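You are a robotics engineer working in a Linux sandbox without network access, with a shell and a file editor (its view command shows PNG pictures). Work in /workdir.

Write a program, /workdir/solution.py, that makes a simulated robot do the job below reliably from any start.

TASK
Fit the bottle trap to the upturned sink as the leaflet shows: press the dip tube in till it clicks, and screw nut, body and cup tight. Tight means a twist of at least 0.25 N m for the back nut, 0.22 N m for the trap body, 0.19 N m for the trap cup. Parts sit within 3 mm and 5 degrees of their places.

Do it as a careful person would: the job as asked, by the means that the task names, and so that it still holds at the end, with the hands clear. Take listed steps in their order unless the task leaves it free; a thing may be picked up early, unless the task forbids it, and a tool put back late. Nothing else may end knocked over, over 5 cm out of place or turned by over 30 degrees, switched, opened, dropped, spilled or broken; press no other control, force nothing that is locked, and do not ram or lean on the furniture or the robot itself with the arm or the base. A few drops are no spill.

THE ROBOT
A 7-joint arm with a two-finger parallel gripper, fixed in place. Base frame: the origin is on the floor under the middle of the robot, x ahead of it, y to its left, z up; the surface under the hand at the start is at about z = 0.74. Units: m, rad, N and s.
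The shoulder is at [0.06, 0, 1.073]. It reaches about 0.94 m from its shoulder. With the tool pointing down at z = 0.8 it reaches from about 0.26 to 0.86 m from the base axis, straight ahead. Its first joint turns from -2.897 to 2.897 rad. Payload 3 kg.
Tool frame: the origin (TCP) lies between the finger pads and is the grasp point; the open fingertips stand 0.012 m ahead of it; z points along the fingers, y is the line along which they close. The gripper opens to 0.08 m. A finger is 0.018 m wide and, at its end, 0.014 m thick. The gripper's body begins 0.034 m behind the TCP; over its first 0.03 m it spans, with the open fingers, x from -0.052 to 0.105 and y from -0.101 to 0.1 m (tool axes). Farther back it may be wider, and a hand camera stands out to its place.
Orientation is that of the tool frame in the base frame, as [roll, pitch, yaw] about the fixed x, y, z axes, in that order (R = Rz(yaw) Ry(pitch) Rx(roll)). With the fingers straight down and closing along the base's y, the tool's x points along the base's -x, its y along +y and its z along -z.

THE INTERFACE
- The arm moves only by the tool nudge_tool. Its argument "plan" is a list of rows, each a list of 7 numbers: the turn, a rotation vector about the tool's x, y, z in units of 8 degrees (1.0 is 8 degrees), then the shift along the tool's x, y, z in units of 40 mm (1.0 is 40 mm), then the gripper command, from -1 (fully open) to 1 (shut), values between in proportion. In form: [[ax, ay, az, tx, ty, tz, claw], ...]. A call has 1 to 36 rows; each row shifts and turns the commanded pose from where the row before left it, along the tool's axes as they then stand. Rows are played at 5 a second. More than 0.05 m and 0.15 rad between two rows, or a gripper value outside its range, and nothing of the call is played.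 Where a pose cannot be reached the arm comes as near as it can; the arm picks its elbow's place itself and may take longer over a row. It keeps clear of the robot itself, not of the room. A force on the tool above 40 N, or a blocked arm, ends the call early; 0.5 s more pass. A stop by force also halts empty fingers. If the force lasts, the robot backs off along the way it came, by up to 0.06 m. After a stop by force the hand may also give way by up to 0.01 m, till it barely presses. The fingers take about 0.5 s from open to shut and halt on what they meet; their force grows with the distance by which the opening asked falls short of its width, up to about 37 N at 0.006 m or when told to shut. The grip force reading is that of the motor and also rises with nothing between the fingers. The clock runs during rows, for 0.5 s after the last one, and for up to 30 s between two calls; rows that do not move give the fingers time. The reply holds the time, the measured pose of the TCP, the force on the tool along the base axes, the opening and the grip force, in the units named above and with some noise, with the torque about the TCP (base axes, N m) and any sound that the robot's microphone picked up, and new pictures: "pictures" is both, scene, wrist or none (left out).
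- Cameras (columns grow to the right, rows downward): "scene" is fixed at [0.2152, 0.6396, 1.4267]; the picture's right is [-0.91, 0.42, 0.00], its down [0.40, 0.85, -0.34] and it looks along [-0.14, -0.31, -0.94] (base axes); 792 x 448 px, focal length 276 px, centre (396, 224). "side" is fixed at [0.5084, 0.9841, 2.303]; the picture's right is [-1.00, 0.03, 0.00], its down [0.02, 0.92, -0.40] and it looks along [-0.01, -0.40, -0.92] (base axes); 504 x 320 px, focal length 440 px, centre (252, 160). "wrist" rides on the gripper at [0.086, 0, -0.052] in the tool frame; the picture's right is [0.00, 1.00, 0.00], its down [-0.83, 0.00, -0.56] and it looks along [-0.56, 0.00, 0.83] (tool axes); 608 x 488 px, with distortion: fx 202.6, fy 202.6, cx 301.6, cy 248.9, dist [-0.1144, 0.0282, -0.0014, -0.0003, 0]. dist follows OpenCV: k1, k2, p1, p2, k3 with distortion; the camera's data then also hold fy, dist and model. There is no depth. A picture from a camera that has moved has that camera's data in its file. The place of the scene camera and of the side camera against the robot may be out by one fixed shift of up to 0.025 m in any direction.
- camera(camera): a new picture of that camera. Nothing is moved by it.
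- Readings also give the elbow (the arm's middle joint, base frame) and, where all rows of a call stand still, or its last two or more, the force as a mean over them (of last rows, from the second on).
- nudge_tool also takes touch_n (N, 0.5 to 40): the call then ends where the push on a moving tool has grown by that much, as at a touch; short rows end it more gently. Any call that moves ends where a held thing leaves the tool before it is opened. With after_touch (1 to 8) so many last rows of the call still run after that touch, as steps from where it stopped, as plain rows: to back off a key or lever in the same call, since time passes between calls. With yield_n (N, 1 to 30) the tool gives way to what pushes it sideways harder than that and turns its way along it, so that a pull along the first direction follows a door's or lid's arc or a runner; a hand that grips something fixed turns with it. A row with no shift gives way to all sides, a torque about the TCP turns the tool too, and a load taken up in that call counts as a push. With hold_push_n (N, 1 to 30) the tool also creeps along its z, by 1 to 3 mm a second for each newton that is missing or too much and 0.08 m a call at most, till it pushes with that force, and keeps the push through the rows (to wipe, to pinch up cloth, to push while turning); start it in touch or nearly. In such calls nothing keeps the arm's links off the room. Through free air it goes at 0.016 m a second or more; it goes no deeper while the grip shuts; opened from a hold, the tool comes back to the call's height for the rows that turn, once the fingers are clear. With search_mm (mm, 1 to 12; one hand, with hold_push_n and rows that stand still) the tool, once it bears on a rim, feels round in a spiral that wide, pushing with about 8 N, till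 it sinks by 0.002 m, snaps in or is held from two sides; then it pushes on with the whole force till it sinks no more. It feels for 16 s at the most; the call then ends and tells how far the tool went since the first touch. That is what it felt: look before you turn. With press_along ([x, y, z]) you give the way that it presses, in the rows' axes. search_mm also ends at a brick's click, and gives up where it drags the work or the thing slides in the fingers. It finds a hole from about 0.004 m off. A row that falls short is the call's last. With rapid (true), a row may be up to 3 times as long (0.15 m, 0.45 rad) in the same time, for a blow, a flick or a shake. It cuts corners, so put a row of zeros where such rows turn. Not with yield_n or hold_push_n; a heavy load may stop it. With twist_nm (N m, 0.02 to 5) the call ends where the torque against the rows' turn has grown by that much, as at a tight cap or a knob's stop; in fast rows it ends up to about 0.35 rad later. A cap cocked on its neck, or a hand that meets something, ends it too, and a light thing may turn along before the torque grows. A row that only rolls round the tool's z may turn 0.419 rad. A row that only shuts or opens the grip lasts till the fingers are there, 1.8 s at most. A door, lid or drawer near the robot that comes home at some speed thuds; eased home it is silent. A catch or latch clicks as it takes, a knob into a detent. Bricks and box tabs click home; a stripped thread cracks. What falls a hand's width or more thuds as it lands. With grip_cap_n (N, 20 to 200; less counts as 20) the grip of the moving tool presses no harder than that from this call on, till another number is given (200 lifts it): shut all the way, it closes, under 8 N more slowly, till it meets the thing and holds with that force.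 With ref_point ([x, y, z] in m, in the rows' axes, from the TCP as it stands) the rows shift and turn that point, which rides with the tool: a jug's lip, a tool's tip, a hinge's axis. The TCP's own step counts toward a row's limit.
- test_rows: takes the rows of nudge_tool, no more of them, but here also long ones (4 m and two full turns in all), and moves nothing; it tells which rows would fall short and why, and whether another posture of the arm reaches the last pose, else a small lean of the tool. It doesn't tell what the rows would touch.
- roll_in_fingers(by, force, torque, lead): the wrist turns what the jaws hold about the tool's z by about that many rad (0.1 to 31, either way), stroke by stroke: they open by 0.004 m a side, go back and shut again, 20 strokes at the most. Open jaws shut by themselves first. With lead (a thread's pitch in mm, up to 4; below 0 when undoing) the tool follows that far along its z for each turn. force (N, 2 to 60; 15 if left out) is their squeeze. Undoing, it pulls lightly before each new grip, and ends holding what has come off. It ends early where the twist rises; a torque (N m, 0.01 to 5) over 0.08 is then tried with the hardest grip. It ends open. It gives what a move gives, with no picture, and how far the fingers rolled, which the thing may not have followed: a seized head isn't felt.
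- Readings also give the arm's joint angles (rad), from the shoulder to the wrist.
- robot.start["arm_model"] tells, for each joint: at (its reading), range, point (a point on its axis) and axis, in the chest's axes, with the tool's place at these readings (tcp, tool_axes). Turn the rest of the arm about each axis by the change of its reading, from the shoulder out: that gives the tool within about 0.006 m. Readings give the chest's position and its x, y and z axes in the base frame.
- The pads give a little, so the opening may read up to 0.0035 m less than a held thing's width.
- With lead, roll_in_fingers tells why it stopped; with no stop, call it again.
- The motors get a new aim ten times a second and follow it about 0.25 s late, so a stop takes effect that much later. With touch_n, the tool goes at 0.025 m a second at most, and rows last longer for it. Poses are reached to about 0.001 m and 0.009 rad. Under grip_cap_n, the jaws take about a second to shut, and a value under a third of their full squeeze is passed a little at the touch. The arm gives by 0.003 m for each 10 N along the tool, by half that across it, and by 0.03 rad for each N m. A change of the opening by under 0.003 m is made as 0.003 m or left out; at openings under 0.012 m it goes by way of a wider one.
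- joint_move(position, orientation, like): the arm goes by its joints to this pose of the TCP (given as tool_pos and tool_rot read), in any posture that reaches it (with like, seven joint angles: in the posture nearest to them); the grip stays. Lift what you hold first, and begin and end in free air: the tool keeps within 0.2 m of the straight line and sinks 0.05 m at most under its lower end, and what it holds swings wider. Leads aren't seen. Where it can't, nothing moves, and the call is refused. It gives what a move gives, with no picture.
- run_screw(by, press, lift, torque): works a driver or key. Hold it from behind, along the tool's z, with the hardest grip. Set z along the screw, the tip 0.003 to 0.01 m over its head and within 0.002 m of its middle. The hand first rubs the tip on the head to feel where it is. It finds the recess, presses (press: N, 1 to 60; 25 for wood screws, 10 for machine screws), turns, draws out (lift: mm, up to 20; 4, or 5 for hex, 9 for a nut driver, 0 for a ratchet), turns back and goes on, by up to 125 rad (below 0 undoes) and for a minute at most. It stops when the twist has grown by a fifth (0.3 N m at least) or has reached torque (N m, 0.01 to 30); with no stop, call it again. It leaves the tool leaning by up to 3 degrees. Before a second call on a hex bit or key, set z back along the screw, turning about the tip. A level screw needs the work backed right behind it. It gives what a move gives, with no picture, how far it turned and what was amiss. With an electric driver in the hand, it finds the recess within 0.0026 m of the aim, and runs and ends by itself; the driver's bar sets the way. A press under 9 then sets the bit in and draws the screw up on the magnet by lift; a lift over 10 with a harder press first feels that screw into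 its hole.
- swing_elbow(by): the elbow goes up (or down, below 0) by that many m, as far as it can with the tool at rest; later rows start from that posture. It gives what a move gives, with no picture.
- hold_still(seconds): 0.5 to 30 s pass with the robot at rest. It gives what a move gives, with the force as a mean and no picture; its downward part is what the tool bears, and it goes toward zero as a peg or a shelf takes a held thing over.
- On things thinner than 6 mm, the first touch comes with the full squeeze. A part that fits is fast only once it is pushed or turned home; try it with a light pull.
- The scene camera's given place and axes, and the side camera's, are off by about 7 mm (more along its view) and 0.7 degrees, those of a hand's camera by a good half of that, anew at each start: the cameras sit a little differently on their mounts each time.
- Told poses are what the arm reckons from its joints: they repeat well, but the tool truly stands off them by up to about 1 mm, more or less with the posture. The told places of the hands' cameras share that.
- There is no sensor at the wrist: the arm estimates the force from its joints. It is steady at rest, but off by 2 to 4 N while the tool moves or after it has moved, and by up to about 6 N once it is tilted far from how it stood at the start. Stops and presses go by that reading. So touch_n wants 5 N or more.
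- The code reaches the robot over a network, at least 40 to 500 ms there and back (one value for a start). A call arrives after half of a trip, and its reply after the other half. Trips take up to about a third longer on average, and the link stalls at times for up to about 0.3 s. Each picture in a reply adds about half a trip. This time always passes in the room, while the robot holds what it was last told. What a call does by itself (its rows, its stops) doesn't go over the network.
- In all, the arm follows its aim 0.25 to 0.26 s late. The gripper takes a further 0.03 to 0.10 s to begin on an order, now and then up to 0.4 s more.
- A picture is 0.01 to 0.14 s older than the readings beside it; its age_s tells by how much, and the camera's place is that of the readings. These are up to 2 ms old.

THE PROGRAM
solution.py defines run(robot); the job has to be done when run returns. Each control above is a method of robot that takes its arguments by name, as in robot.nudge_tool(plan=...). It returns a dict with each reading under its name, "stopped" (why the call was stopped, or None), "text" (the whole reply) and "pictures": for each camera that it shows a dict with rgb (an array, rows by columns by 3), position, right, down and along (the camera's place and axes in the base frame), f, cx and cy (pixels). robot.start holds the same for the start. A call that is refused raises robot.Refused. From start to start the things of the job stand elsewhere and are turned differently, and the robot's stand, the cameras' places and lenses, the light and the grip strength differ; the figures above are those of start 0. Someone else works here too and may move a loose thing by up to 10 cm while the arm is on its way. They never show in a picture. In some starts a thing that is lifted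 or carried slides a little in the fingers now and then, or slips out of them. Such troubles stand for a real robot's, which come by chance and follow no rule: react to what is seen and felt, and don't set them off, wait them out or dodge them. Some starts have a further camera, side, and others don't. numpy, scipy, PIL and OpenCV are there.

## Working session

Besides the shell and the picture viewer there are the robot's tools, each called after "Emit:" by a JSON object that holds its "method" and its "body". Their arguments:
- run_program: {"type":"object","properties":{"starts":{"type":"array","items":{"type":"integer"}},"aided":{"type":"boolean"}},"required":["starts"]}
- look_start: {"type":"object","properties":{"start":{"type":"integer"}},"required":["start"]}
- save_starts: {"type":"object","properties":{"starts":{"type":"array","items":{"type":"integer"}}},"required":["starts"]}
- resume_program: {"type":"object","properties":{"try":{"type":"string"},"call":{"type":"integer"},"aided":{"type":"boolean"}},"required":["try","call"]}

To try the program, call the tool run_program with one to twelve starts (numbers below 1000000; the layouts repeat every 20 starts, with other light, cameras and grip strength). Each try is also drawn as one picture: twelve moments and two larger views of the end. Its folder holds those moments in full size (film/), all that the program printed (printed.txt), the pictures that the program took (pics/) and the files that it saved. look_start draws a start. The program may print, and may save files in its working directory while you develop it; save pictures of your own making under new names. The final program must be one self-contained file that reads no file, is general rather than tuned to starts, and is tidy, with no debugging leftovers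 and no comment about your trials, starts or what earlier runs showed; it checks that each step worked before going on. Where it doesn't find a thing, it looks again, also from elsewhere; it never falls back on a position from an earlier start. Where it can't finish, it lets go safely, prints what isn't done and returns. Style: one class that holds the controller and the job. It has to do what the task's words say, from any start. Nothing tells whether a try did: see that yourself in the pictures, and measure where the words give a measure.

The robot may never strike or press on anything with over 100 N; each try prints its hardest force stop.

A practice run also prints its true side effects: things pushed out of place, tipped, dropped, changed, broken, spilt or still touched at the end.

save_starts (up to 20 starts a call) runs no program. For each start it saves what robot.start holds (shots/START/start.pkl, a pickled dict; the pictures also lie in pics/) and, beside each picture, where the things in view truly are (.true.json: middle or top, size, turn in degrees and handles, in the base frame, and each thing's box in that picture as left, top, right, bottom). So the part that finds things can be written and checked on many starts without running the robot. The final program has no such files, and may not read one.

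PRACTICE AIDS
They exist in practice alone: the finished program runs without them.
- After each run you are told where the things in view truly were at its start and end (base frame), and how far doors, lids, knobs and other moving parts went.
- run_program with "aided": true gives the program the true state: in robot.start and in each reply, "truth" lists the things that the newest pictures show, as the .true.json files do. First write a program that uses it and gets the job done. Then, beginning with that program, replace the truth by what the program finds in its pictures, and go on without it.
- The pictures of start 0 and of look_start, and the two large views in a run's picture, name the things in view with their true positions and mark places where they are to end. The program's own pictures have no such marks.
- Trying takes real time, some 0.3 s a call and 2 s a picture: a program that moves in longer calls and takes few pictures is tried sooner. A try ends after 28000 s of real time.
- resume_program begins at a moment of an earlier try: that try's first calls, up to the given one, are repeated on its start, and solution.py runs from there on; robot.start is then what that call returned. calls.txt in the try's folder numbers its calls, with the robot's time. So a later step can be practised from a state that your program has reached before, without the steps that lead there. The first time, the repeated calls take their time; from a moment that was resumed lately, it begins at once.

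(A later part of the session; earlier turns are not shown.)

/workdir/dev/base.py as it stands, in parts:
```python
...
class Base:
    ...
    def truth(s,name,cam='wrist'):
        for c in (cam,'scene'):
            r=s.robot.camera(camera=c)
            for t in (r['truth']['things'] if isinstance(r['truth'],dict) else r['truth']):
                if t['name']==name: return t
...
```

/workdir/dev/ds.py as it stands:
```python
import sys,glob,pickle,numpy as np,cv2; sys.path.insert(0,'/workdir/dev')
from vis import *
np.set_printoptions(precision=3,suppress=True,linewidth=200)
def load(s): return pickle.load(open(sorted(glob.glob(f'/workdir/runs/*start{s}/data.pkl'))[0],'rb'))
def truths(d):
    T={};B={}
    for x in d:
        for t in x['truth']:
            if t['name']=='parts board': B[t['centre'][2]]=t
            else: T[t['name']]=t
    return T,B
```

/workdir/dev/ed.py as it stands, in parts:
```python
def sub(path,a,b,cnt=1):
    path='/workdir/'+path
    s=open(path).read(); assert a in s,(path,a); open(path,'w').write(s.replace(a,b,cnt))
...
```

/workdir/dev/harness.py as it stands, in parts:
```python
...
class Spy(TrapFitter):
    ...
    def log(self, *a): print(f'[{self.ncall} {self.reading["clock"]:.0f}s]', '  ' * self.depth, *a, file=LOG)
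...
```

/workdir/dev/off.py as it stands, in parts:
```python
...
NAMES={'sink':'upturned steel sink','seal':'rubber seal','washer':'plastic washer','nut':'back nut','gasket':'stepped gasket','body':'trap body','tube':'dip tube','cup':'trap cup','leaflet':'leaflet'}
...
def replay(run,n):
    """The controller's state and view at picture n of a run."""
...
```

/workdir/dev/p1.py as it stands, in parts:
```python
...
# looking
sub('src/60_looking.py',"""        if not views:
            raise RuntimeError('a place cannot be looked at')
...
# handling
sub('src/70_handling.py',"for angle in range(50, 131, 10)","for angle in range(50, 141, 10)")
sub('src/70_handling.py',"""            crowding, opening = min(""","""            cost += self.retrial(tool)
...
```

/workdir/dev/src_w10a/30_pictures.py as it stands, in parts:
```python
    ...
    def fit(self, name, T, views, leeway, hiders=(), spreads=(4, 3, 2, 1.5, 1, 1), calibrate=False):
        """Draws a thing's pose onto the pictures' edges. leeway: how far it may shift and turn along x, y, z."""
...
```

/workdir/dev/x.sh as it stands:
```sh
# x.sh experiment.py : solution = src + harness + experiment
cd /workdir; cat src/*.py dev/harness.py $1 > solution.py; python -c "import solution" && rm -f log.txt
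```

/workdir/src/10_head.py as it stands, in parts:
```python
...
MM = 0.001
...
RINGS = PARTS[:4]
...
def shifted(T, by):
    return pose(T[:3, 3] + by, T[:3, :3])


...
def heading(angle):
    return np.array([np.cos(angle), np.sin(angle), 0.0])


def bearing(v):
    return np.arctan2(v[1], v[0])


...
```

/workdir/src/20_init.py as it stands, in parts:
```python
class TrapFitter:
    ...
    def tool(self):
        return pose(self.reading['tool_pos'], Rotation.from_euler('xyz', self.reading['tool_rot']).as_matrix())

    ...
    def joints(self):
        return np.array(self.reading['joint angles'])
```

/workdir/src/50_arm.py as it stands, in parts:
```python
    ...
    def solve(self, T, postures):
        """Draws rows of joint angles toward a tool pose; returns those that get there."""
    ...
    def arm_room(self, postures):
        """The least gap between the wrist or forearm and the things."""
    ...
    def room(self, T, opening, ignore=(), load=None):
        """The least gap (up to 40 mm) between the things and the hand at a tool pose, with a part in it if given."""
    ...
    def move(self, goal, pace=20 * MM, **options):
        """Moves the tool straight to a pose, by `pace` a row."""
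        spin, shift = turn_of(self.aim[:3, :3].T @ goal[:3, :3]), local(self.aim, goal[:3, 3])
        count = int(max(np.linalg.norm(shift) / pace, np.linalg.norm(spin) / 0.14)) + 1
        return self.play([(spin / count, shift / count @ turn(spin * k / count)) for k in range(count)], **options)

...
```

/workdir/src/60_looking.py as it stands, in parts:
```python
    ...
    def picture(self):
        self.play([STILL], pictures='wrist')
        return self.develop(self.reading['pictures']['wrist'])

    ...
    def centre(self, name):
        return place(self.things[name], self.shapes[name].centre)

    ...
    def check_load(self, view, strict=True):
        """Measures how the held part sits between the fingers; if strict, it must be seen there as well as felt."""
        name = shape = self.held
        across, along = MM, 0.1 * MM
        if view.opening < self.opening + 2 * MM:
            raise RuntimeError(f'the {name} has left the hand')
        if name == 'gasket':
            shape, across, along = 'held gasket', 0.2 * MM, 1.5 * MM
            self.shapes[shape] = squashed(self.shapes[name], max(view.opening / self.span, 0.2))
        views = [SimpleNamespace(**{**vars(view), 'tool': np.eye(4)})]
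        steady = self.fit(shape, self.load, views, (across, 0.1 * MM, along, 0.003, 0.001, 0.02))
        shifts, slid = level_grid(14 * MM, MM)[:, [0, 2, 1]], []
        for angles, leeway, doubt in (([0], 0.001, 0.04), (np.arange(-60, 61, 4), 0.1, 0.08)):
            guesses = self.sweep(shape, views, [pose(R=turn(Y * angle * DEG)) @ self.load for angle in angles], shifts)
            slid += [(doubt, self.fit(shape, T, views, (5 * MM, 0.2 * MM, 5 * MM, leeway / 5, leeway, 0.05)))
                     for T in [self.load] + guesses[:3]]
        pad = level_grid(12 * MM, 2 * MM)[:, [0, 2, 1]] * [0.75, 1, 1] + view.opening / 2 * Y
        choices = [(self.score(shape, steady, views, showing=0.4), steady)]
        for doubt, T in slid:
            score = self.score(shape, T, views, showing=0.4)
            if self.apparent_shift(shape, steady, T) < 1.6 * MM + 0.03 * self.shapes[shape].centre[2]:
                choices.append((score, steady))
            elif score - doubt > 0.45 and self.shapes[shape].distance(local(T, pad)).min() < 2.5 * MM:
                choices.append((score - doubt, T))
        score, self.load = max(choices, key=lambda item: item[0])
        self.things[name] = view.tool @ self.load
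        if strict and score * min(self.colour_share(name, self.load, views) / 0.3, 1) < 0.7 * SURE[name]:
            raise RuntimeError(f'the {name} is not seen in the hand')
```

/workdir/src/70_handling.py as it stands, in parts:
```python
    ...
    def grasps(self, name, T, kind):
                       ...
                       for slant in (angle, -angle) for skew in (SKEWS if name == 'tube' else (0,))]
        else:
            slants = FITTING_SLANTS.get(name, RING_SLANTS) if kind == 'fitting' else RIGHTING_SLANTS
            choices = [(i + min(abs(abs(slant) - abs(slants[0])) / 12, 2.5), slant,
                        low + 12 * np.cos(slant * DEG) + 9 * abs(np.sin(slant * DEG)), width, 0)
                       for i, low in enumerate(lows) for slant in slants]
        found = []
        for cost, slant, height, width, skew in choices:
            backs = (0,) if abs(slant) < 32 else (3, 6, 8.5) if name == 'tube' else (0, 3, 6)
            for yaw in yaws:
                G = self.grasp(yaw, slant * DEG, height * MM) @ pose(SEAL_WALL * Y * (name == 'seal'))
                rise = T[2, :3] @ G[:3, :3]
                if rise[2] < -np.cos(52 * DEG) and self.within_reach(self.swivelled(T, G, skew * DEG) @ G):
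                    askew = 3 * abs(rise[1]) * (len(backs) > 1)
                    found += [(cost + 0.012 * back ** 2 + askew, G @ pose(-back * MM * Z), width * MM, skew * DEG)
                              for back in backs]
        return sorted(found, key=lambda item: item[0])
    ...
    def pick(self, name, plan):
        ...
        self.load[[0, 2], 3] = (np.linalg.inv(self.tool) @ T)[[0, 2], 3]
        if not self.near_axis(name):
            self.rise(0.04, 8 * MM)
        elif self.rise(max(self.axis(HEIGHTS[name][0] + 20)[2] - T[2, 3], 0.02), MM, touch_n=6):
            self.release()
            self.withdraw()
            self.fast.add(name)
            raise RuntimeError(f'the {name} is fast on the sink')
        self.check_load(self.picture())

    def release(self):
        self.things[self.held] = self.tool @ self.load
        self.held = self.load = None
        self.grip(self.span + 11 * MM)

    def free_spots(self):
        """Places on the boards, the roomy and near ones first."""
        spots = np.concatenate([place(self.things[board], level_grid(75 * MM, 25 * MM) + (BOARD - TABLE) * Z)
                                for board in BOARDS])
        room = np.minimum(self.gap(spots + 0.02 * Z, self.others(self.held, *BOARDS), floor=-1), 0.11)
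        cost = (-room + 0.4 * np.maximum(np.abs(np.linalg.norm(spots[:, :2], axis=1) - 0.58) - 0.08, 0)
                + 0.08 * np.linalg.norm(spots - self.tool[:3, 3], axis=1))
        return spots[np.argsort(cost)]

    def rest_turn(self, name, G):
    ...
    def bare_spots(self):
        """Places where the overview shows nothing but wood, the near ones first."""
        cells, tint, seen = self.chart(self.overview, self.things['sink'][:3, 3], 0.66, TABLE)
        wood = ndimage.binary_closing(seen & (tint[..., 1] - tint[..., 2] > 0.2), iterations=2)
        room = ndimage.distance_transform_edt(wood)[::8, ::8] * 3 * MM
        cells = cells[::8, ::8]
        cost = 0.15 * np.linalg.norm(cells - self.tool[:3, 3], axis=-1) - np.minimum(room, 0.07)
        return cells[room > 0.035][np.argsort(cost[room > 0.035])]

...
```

```bash
cd /workdir; python - <<'E'
import re,glob,numpy as np
rows=[]
for f in sorted(glob.glob('runs/04[1-9]_*/log.txt')):
    first=True; prev=None
    for l in open(f):
        if '> pick' in l: first=True; prev=None
        m=re.search(r'\[(\d+) .*< check_load view = None (\w+) at \[(.*?)\] tilt (\S+) err \[(.*?)\] true tilt (\S+) load \[(.*?)\] axis \[(.*?)\]',l)
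        if m:
            e=np.array(m[5].split(),float); ld=np.array(m[7].split(),float)
            rows.append((f[5:16],m[1],m[2],first,e,ld,m[4],m[6], None if prev is None else ld-prev)); first=False; prev=ld
print(len(rows))
for r in rows:
    if np.linalg.norm(r[4])>2.2 or (r[8] is not None and np.linalg.norm(r[8])>2): print(*r)
E
```

```text
873
041_start2/ 250 body False [2.3 1.1 0.6] [11.9 -0.5  3. ] 90.2 90 [ 0.5 -0.2  0. ]
041_start2/ 369 tube False [-0.4  0.1 -1.1] [-7.2  0.5  1.4] 95.1 94 [-86.2   0.8 -45. ]
042_start21 314 tube False [-0.  -0.7  0.7] [-7.9 -0.3  2.1] 90.1 90 [-86.8  -1.3 -44.5]
042_start25 342 tube False [-1.2 -0.5 -3. ] [-10.   -0.2  10.1] 87.7 90 [-89.2  -0.5 -38.4]
042_start26 233 body True [-1.3 -3.   0.2] [-82.8  -0.1  52.1] 88.8 89 None
042_start26 237 body False [-0.5  0.1  3.1] [-82.3   0.4  52.1] 0.5 1 [0.5 0.5 0. ]
042_start26 340 tube True [ 0.1  1.1 -4. ] [79.5 -1.3 50.3] 94.5 90 None
042_start26 348 tube False [-0.7 -0.3 -2.6] [78.5 -1.  50.3] 72.6 114 [-1.   0.3  0. ]
042_start26 352 tube False [-0.7  0.3 -0.6] [74.7 -0.4 58.7] 10.2 171 [-3.8  0.6  8.4]
042_start26 447 tube False [-1.3 -0.5  0.9] [72.1 -0.3 58.7] 90.1 94 [-2.7  0.1  0. ]
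044_start27 337 tube False [-0.4 -0.1  0.3] [-9.6  0.4 -1.3] 89.9 90 [-87.7   0.9 -44.5]
044_start28 180 gasket False [-2.3 -1.5  1.5] [ 3.1  0.  16.4] 0.1 0 [3. 0. 0.]
044_start28 182 gasket False [-2.4 -1.6  2.2] [ 3.2  0.  16.4] 0.1 0 [0.1 0.  0. ]
044_start28 436 tube False [0.1 0.3 0.5] [-9.3 -0.5  1.8] 90.0 90 [-87.7  -1.2 -44.5]
044_start28 463 tube False [ 0.7 -0.8  2. ] [77.4 -1.2 48.9] 0.2 4 [0. 0. 0.]
044_start29 206 body True [-0.6 -2.1  0.9] [-84.1  -0.2  52.6] 76.7 77 None
044_start29 210 body False [-0.7 -0.8  2.2] [-83.6   0.   52.7] 0.3 1 [0.5 0.2 0.1]
044_start29 311 tube False [ 0.4 -0.2  0.4] [-9.2  0.5  1.5] 90.1 90 [-87.8   1.2 -44.4]
044_start30 165 gasket False [-2.1 -1.5  2.5] [ 2.5 -0.  16.4] 0.2 0 [3. 0. 0.]
044_start30 167 gasket False [-1.8 -1.7  2.4] [ 2.7 -0.  16.4] 0.2 0 [0.2 0.  0. ]
044_start30 192 gasket True [-2.  -1.5  0.9] [ 2.3  0.  17.7] 9.0 3 None
044_start30 196 gasket False [-1.4 -1.8  1.4] [ 2.2  0.  17.7] 0.2 6 [-0.1  0.   0. ]
044_start30 198 gasket False [ 1.2  0.6 -0.8] [ 0.2 -0.  19.3] 4.9 6 [-2.  -0.   1.6]
044_start30 239 body True [1.9 0.2 1.3] [88.9  1.2 43.5] 91.3 91 None
044_start30 243 body False [ 1.3 -2.   0.5] [88.  -0.  43.5] 1.3 1 [-0.9 -1.2  0. ]
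044_start30 358 tube False [0.  0.1 0.1] [-8.4  0.7  1.4] 90.0 90 [-87.8   1.5 -44.5]
046_start32 196 tube True [-0.9 -1.5  1.8] [78.7  1.2 48.1] 93.3 90 None
046_start32 202 tube False [ 0.2 -1.5  1.7] [-8.9 -1.1  3.6] 90.0 93 [-87.6  -2.9 -44.5]
046_start32 460 gasket True [ 0.7 -0.  -4.1] [-7.9 -0.  17.6] 5.2 170 None
046_start33 143 nut False [ 0.1 -0.4 -0.3] [ 0.8 -0.  22.6] 0.1 178 [1.  0.  3.8]
046_start33 730 body False [ 0.5 -1.9  1. ] [83.1 -1.3 53.2] 1.3 2 [-1.8 -1.1  0. ]
046_start34 231 tube False [0.3 0.2 0.7] [-9.3 -0.1  1.5] 90.1 90 [-87.8  -0.3 -44.5]
046_start34 574 cup True [-2.4 -0.4  0.7] [-37.8   0.1  11. ] 38.9 23 None
046_start34 578 cup False [ 0.6 -0.5  2.5] [-37.9   0.1  11. ] 90.0 75 [-0.1  0.   0. ]
046_start34 602 cup False [ 0.6  0.9 -0.6] [32.7  0.2 23.1] 2.2 1 [-1.2  0.2  2.6]
046_start35 177 body True [ 1.3 -0.6  5.6] [83.8  0.4 53. ] 91.3 87 None
046_start35 184 body False [-0.6  1.5 -2. ] [29.9 -0.4 95.1] 43.9 43 [-53.9  -0.8  42.1]
046_start36 51 body True [-4.1 -2.1 -0.2] [-83.3   1.2  59. ] 89.4 89 None
046_start36 55 body False [-0.7 -0.7  5.1] [-82.2   1.7  59. ] 0.6 2 [1.1 0.5 0. ]
046_start37 81 body True [-2.3 13.8 -0.3] [ 0.5  0.  97.8] 0.2 0 None
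046_start37 146 body True [-2.3 14.8  0.6] [ 0.3  0.1 97.7] 0.2 0 None
046_start37 148 body False [10.8 11.1 -0.1] [ 0.3  0.1 97.7] 0.1 0 [0. 0. 0.]
046_start38 194 gasket True [-0.1  1.   4.8] [-1.7 -0.   8.2] 179.9 177 None
046_start38 382 tube False [0.2 0.4 0.8] [-9.8 -0.3 -1.6] 90.1 90 [-87.7  -0.7 -44.5]
046_start38 449 tube False [0.1 0.2 0.2] [-8.9  0.4  0.9] 94.9 95 [-87.2   0.8 -45.2]
047_start32 164 gasket True [-2.1  0.   1.7] [ 1.5 -0.  16.1] 0.0 1 None
047_start32 167 gasket False [-2.2 -1.9  0.9] [ 1.6 -0.  16.1] 0.1 1 [0.1 0.  0. ]
047_start32 169 gasket False [-2.1 -1.8  1.4] [ 1.6 -0.  16.1] 0.1 1 [0. 0. 0.]
047_start33 116 washer False [ 0.2  0.9 -0.4] [-3.7 -0.  16.4] 0.3 1 [-7.5  0.   3. ]
047_start34 168 gasket False [-1.5  0.5  1.6] [ 1.7 -0.  15.8] 0.1 1 [0.1 0.  0. ]
047_start35 164 gasket True [-0.6 -2.2  1.3] [ 1.4  0.  16. ] 0.2 0 None
047_start35 167 gasket False [-2.1  0.2  1.4] [ 1.6  0.  16. ] 0.2 0 [0.2 0.  0. ]
047_start35 169 gasket False [-2.4 -0.4  1.5] [ 1.4  0.  16. ] 0.1 0 [-0.2  0.   0. ]
047_start35 322 tube False [ 0.1 -0.6  0.7] [-10.4  -0.5   2.1] 89.8 90 [-91.2  -1.  -36.7]
047_start36 164 gasket True [-2.3 -0.4  1.4] [ 1.5  0.  15.9] 0.2 0 None
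047_start36 167 gasket False [-2.2 -1.5  1. ] [ 1.6 -0.  15.9] 0.2 0 [ 0.1 -0.   0. ]
047_start36 169 gasket False [-1.6 -1.5  0.8] [ 1.4 -0.  15.9] 0.3 0 [-0.2  0.   0. ]
047_start38 168 gasket True [-2.7 -1.4  2.6] [ 3.2 -0.  16. ] 0.1 0 None
047_start38 171 gasket False [-2.4 -4.5  3.2] [ 4.2 -0.  16.1] 0.2 0 [1.  0.  0.1]
047_start38 173 gasket False [-2.  -4.3  2.3] [ 4.2 -0.1 16.1] 0.2 0 [ 0.  -0.1  0. ]
047_start39 167 gasket True [ 0.8 -1.9  1. ] [ 2.  -0.  16.3] 0.1 0 None
047_start39 170 gasket False [-2.3 -0.8  0.7] [ 2.2 -0.  16.3] 0.2 0 [0.2 0.  0. ]
047_start39 172 gasket False [-2.2 -1.   1.7] [ 2.1 -0.  16.3] 0.2 0 [-0.1  0.   0. ]
047_start39 215 body False [-0.3  0.4  2.3] [-83.5   0.6  56. ] 0.4 0 [0.3 0.3 0.1]
049_start21 222 body True [-0.5 -2.4  1. ] [-84.5   0.1  52.9] 79.6 80 None
049_start21 226 body False [ 1.4 -0.5  1.8] [-84.1  -0.2  53. ] 0.5 1 [ 0.4 -0.3  0.1]
049_start27 344 tube False [-0.4  0.5 -0. ] [-9.6  0.6 -1.1] 89.9 90 [-87.8   1.4 -44.5]
049_start32 341 tube False [ 0.7 -0.   0.9] [-10.8   0.5   1.9] 89.8 90 [-91.2   0.9 -36.8]
049_start35 306 tube False [ 0.5 -1.   0.3] [-10.2  -0.1   2.1] 90.0 90 [-91.3  -0.1 -36.7]
049_start38 114 nut False [2.9 0.9 3. ] [ 3.1  0.  18.8] 0.2 0 [3.1 0.  0.1]
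049_start38 116 nut False [3.6 1.4 3.1] [ 3.1  0.  18.8] 0.2 0 [0. 0. 0.]
049_start38 234 gasket True [ 0.3 -0.4  2.6] [-3.5  0.  10.3] 179.8 179 None
049_start38 282 gasket True [ 0.  -0.2  2.6] [-3.3  0.   9.7] 179.8 180 None
049_start38 286 gasket False [ 0.7 -2.2 -0. ] [-3.3  0.   9.8] 98.1 98 [0.  0.  0.1]
049_start38 390 body False [0.1 0.7 0.2] [  2.8  -0.2 104.6] 2.0 3 [ 3.1 -0.2  6.6]
049_start39 97 nut False [ 2.2 -0.   1.3] [ 2.5  0.  23.5] 0.0 1 [1.7 0.  4.8]
049_start39 208 body True [ 1.6 -2.1  1.1] [-83.5   0.2  55.7] 80.0 80 None
049_start39 212 body False [-0.   0.6  3.8] [-83.   -0.3  55.7] 0.6 1 [ 0.5 -0.5  0. ]
049_start39 235 body False [-0.3  0.1  0.6] [5.000e+00 1.000e-01 1.015e+02] 3.2 4 [5.  0.2 4.3]
049_start39 351 tube True [ 5.2 -6.2 13.6] [5.1 0.5 4.9] 75.4 89 None
049_start39 355 tube False [ 2.   3.4 15.3] [4.  0.2 4.9] 89.9 105 [-1.1 -0.3  0. ]
049_start39 380 tube False [1.4 0.4 2.5] [-10.5   0.8   1.4] 89.9 93 [-89.3   1.4 -44.5]
```

```bash
cd /workdir; cat dev/e_chaos.py; ls dev
```

```text
def refetch(f, name):
    for attempt in range(6):
        try:
            f.fetch(name); return True
        except LookupError as e:
            print('   ', repr(e), f.ncall); return False
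        except (RuntimeError, ValueError, f.robot.Refused) as e:
            print('   ', name, 'trouble:', str(e)[:70], f.ncall); f.let_go()
    return False
def throw(f, name, rng):
    goal = pose(f.axis(HEIGHTS[name][0] + 30), f.fitting_turn(name)) @ np.linalg.inv(f.load)
    start = f.tool; frac = rng.uniform(0.25, 0.95)
    p = start[:3, 3] + (goal - start)[:3, 3] * frac; p[2] = max(goal[2, 3], start[2, 3]) + 0.01
    R = start[:3, :3] @ turn(turn_of(start[:3, :3].T @ goal[:3, :3]) * frac)
    way = unit((goal - start)[:3, 3] * (X + Y))
    try: f.travel(pose(p - 0.06 * way, R))
    except RuntimeError as e:
        if 'left the tool' in str(e): raise
        f.travel(shifted(goal, -0.12 * way + 0.01 * Z))
    shut = float(np.clip(1 - f.opening / 0.04, -1, 1)); step = (f.aim[:3, :3].T @ way * rng.uniform(0.4, 0.8)).tolist()
    f.call('nudge_tool', shifted(f.aim, 0 * way), plan=[[0, 0, 0, *step, shut]] + [[0, 0, 0, *step, -1]] * 3)
    f.aim = f.tool; f.opening = 0.08
def run(robot):
    t0 = time.time(); f = Spy(robot); rng = np.random.default_rng(int(robot.start['tool_pos'][0] * 1e4) + SEED)
    f.survey()
    for name in rng.permutation(CHAOS)[:NPARTS].tolist():
        for k in range(4):
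            f.save(name); n0 = f.ncall
            ok = refetch(f, name); t = f.truth.get(NAMES[name], {})
            print(name, k, 'calls', n0, '-', f.ncall, 'OK' if ok else 'FAILED', f.err(name) if ok else '')
            if not ok: break
            try:
                if k < 3 and time.time() - t0 < 1500: throw(f, name, rng)
                else: f.put_down(); break
            except (RuntimeError, robot.Refused) as e: print('    throw:', str(e)[:60])
            f.let_go()
        if time.time() - t0 > 1400: break
    print('calls', f.ncall, 'real %.0f' % (time.time() - t0))
SEED = 0; NPARTS = 4; CHAOS = ['nut', 'gasket', 'body', 'tube', 'cup']
a.png
b.png
base.py
body.png
cal1.py
cal4.npy
cham.pkl
collect.py
cup.png
ds.py
e1.py
e10.py
e11.py
e12.py
e13.py
e14.py
e15.py
e16.py
e17.py
e2.py
e3.py
e4.py
e5.py
e6.py
e7.py
e8.py
e9.py
e_chaos.py
e_gasket.py
ed.py
flipdata.pkl
flipfits.pkl
gasket.png
harness.py
kin.py
lay.py
leaf0.png
leaf1.png
leaf2.png
leaf3.png
leaf4.png
leaf5.png
leaf6.png
leaf7.png
leaf8.png
loose.pkl
m.py
mk.sh
nut.png
off.py
ov.py
p.sh
p1.py
parts.png
rect.py
res.pkl
scene0.png
scene12.png
scene18.png
scene6.png
seal.png
search.pkl
sink.png
slips.py
src_w10a
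src_w7a
sum.sh
t1.py
t10.py
t11.py
t12.py
t13.py
t14.py
t15.py
t16.py
t17.py
t18.py
t19.py
t2.py
t20.py
t21.py
t22.py
t23.py
t24.py
t25.py
t26.py
t27.py
t28.py
t29.py
t3.py
t30.py
t31.py
t32.py
t33.py
t34.py
t35.py
t36.py
t37.py
t38.py
t39.py
t4.py
t40.py
t41.py
t42.py
t43.py
t44.py
t45.py
t5.py
t6.py
t7.py
t8.py
t9.out
t9.py
tube.png
vis.py
washer.png
wrist0.png
wrist1.png
x.sh
```

```bash
cd /workdir; cp -r src dev/src_w11a; python - <<'E'
import sys; sys.path.insert(0,'dev')
from ed import *
sub('src/70_handling.py',"backs = (0,) if abs(slant) < 32 else (3, 6, 8.5) if name == 'tube' else (0, 3, 6)",
"backs = (0,) if abs(slant) < 32 else (0, 1.5) if name in RINGS else (3, 6, 8.5) if name == 'tube' else (0, 3, 6)")
sub('src/70_handling.py',"""        self.check_load(self.picture())

    def release(self):""","""        self.check_load(self.picture())
        self.draw_in()

    def draw_in(self):
        \"\"\"Brings the held part in from the edge of the reach, low over the table and as far as the way is free.\"\"\"
        step, goal, postures = -0.02 * heading(bearing(self.aim[:3, 3])), self.aim, self.joints[None]
        while np.linalg.norm(goal[:2, 3]) > 0.68:
            postures = self.solve(shifted(goal, step), postures)
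            if (not len(postures) or self.arm_room(postures) < 0.02
                    or self.room(shifted(goal, step), self.opening, load=self.load) < 0.015):
                break
            goal = shifted(goal, step)
        if goal is not self.aim:
            self.move(goal)

    def release(self):""")
sub('src/70_handling.py',"""        cost = 0.15 * np.linalg.norm(cells - self.tool[:3, 3], axis=-1) - np.minimum(room, 0.07)
""","""        cost = (0.15 * np.linalg.norm(cells - self.tool[:3, 3], axis=-1) - np.minimum(room, 0.07)
                + 0.3 * np.maximum(np.linalg.norm(cells[..., :2], axis=-1) - 0.7, 0))
""")
sub('src/60_looking.py',"""        shifts, slid = level_grid""","""        if np.linalg.norm((steady - self.load)[:3, 3]) > 1.5 * MM + 0.02 * self.shapes[shape].centre[2]:
            steady = self.fit(shape, self.load, views, (0.2 * MM, 0.1 * MM, 0.6 * MM, 0.003, 0.001, 0.02))
        shifts, slid = level_grid""")
E
cat dev/off.py; cat dev/t45.py | head -40
```

```text
import sys,glob,pickle,time; sys.path.insert(0,'/workdir/dev')
from ds import load,truths,grid
exec(''.join(open(f).read() for f in sorted(glob.glob('/workdir/src/[1-8]*.py'))))
np.set_printoptions(precision=2,suppress=True,linewidth=200)
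NAMES={'sink':'upturned steel sink','seal':'rubber seal','washer':'plastic washer','nut':'back nut','gasket':'stepped gasket','body':'trap body','tube':'dip tube','cup':'trap cup','leaflet':'leaflet'}
_sh=build_shapes(); build_shapes=lambda:_sh
def camera_pose(p): return pose(p['position'],axes(p['along'],np.array(p['right'])))
def setup(s):
    d=load(s); st=pickle.load(open(f'/workdir/shots/{s%20}/start.pkl','rb'))
    f=TrapFitter(SimpleNamespace(start=st))
    Ms=[np.linalg.inv(pose(x['p'],x['R']))@camera_pose(x['pic']) for x in d]
    f.told_mount=pose(np.median([m[:3,3] for m in Ms],0),turn(np.median([turn_of(m[:3,:3]) for m in Ms],0))); f.mount=f.told_mount.copy()
    V={}
    for x in d:
        v=f.develop(x['pic']); v.tool=pose(x['p'],x['R']); v.rgb=x['pic']['rgb']; v.truth={t['name']:t for t in x['truth']}; V.setdefault(x['tag'],[]).append(v)
    return f,V,d
def overlay(f,v,name,T,half=60,scale=3,hiders=(),gamma=0.75,draw=True):
    c=f.project(v,place(T,f.shapes[name].centre)); c=np.round(c)
    im=cv2.getRectSubPix(v.rgb[:,:,::-1].copy(),(2*half+1,2*half+1),(float(c[0]),float(c[1])))
    im=(255*(cv2.resize(im,None,fx=scale,fy=scale,interpolation=cv2.INTER_CUBIC)/255.)**gamma).astype('uint8')
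    p,t,o,_=f.contour(v,name,T,hiders)
    for q,oo in zip((f.project(v,p)-c+half+0.5)*scale-0.5,o):
        if draw: cv2.circle(im,(int(q[0]*16),int(q[1]*16)),14,(0,255,0) if oo else (0,255,255),-1,cv2.LINE_AA,4)
    return im[::-1,::-1].copy()
def replay(run,n):
    """The controller's state and view at picture n of a run."""
    d=glob.glob(f'/workdir/runs/{run:03d}_*')[0] if isinstance(run,int) else '/workdir/runs/'+run
    m=pickle.load(open(f'{d}/m{n:03d}.pkl','rb')); s=int(d.split('start')[-1])
    f=TrapFitter(SimpleNamespace(start=pickle.load(open(f'/workdir/shots/{s%20}/start.pkl','rb'))))
    vars(f).update(m['state']); f.reading=m['reading']; f.opening=0 if f.held else f.reading['opening']; f.span=GRIPS[f.held][0]*MM if f.held else None
    rgb=cv2.imread(f'{d}/v{n:03d}.jpg')[::-1,::-1,::-1].copy()
    ps=sorted(glob.glob(f'{d}/pics/*_wrist.png'),key=lambda p:int(p.split('/')[-1].split('_')[0])); first=int(sorted(glob.glob(f'{d}/m???.pkl'))[0][-7:-4])
    for p in ps[n-first:n-first+2]:
        exact=cv2.imread(p)[:,:,::-1].copy()
        if np.abs(exact.astype(int)-rgb).mean()<3.5: rgb=exact; break
    else: print('jpeg only',n)
    v=f.develop({**m['pic'],'rgb':rgb}); v.rgb=rgb; v.n=n; v.call=m['call']
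    v.truth={t['name']:t for t in m['reading'].get('truth',[])}
    return f,v
def full(f,v,items,scale=2,gamma=0.75):
    im=(255*(cv2.resize(v.rgb[:,:,::-1].copy(),None,fx=scale,fy=scale,interpolation=cv2.INTER_CUBIC)/255.)**gamma).astype('uint8')
    for name,T,col in items:
        p,t,o,_=f.contour(v,name,T,f.others(name,'leaflet',*BOARDS))
        for q in (f.project(v,p)+0.5)*scale-0.5: cv2.circle(im,(int(q[0]*16),int(q[1]*16)),14,col,-1,cv2.LINE_AA,4)
    return im[::-1,::-1].copy()
def crop(f,v,point,items,half=70,scale=5,gamma=0.75):
    c=np.round(f.project(v,point))
    im=cv2.getRectSubPix(v.rgb[:,:,::-1].copy(),(2*half+1,2*half+1),(float(c[0]),float(c[1])))
    im=(255*(cv2.resize(im,None,fx=scale,fy=scale,interpolation=cv2.INTER_CUBIC)/255.)**gamma).astype('uint8')
    for name,T,col in items:
        p,t,o,_=f.contour(v,name,T,f.others(name,'leaflet',*BOARDS))
        for q in (f.project(v,p)-c+half+0.5)*scale-0.5: cv2.circle(im,(int(q[0]*16),int(q[1]*16)),20,col,-1,cv2.LINE_AA,4)
    return im[::-1,::-1].copy()
exec(open('/workdir/dev/off.py').read())
import os
res={}
for run in sorted(glob.glob('/workdir/runs/04[47]_*')):
    run=os.path.basename(run); seqs=[]; last=None
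    for m in sorted(glob.glob(f'/workdir/runs/{run}/m???.pkl')):
        st=pickle.load(open(m,'rb'))['state']; h=st['held']
        if h and h!='gasket':
            if h!=last: seqs.append([])
            seqs[-1].append(int(m[-7:-4]))
        last=h
    for ns in seqs:
        seq=[replay(run,n) for n in ns]; name=seq[0][0].held
        t=seq[-1][1].truth.get(NAMES[name])
        if not t or len(seq)<3: continue
        for key,lee in (('old',(1,0.1,0.1)),('z',(0.1,0.1,1.5)),('mix',(0.3,0.1,0.3)),('none',(0.01,0.01,0.01))):
            load=seq[0][0].load
            for f,v in seq:
                hv=SimpleNamespace(**{**vars(v),'tool':np.eye(4)})
                load=f.fit(name,load,[hv],tuple(np.array(lee)*MM)+(0.003,0.001,0.02))
            e=(place(v.tool@load,f.shapes[name].centre)-np.array(t['centre']))*1000
            if np.linalg.norm(e)<6: res.setdefault((name,key),[]).append((np.hypot(*e[:2]),abs(e[2])))
for k,e in sorted(res.items()): print(k,len(e),np.sqrt((np.array(e)**2).mean(0)),np.max(e,0))
```

```bash
cd /workdir; cat > dev/t46.py <<'E'
exec(open('/workdir/dev/off.py').read())
import os,re
for run,call in (('049_start38',114),('049_start39',97),('047_start33',116),('046_start33',143),('049_start38',390),('049_start39',235),('046_start34',602),('042_start26',352),('044_start28',180)):
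    for m in sorted(glob.glob(f'/workdir/runs/{run}/m???.pkl')):
        if pickle.load(open(m,'rb'))['call']==call:
            f,v=replay(run,int(m[-7:-4])); name=f.held; old=f.load.copy()
            f.check_load(v,False); t=v.truth[NAMES[name]]
            print(run,call,name,'moved',(f.load-old)[:3,3]*1000,'err',(f.centre(name)-t['centre'])*1000)
E
python dev/t46.py
```

```text
049_start38 114 nut moved [0.14 0.01 2.48] err [0.04 0.35 0.6 ]
049_start39 97 nut moved [1.72 0.02 4.77] err [ 2.16 -0.04  1.33]
047_start33 116 washer moved [-7.49 -0.02  3.04] err [ 0.15  0.9  -0.39]
046_start33 143 nut moved [ 0.97 -0.04  3.83] err [ 0.11 -0.36 -0.3 ]
jpeg only 96
049_start38 390 body moved [ 3.05 -0.19  6.58] err [0.1  0.66 0.22]
049_start39 235 body moved [5.   0.18 4.31] err [-0.3   0.11  0.56]
046_start34 602 cup moved [-1.17  0.21  2.62] err [ 0.6   0.92 -0.65]
042_start26 352 tube moved [-2.97  0.56  5.41] err [-0.09 -0.04  0.17]
044_start28 180 gasket moved [0.07 0.01 1.33] err [-0.07  0.35  0.19]
```

```bash
cd /workdir; sed -e "s/for name in rng.permutation(CHAOS)\[:NPARTS\].tolist():/for name in ['gasket'] + rng.permutation(CHAOS)[:NPARTS].tolist():/" -e "s/^SEED = 0.*/SEED = 7; NPARTS = 2; CHAOS = ['nut', 'seal', 'washer', 'cup', 'body', 'tube']/" dev/e_chaos.py > dev/e_chaos2.py; sh dev/x.sh dev/e_chaos2.py; tail -3 solution.py
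```

```text
        if time.time() - t0 > 1400: break
    print('calls', f.ncall, 'real %.0f' % (time.time() - t0))
SEED = 7; NPARTS = 2; CHAOS = ['nut', 'seal', 'washer', 'cup', 'body', 'tube']
```

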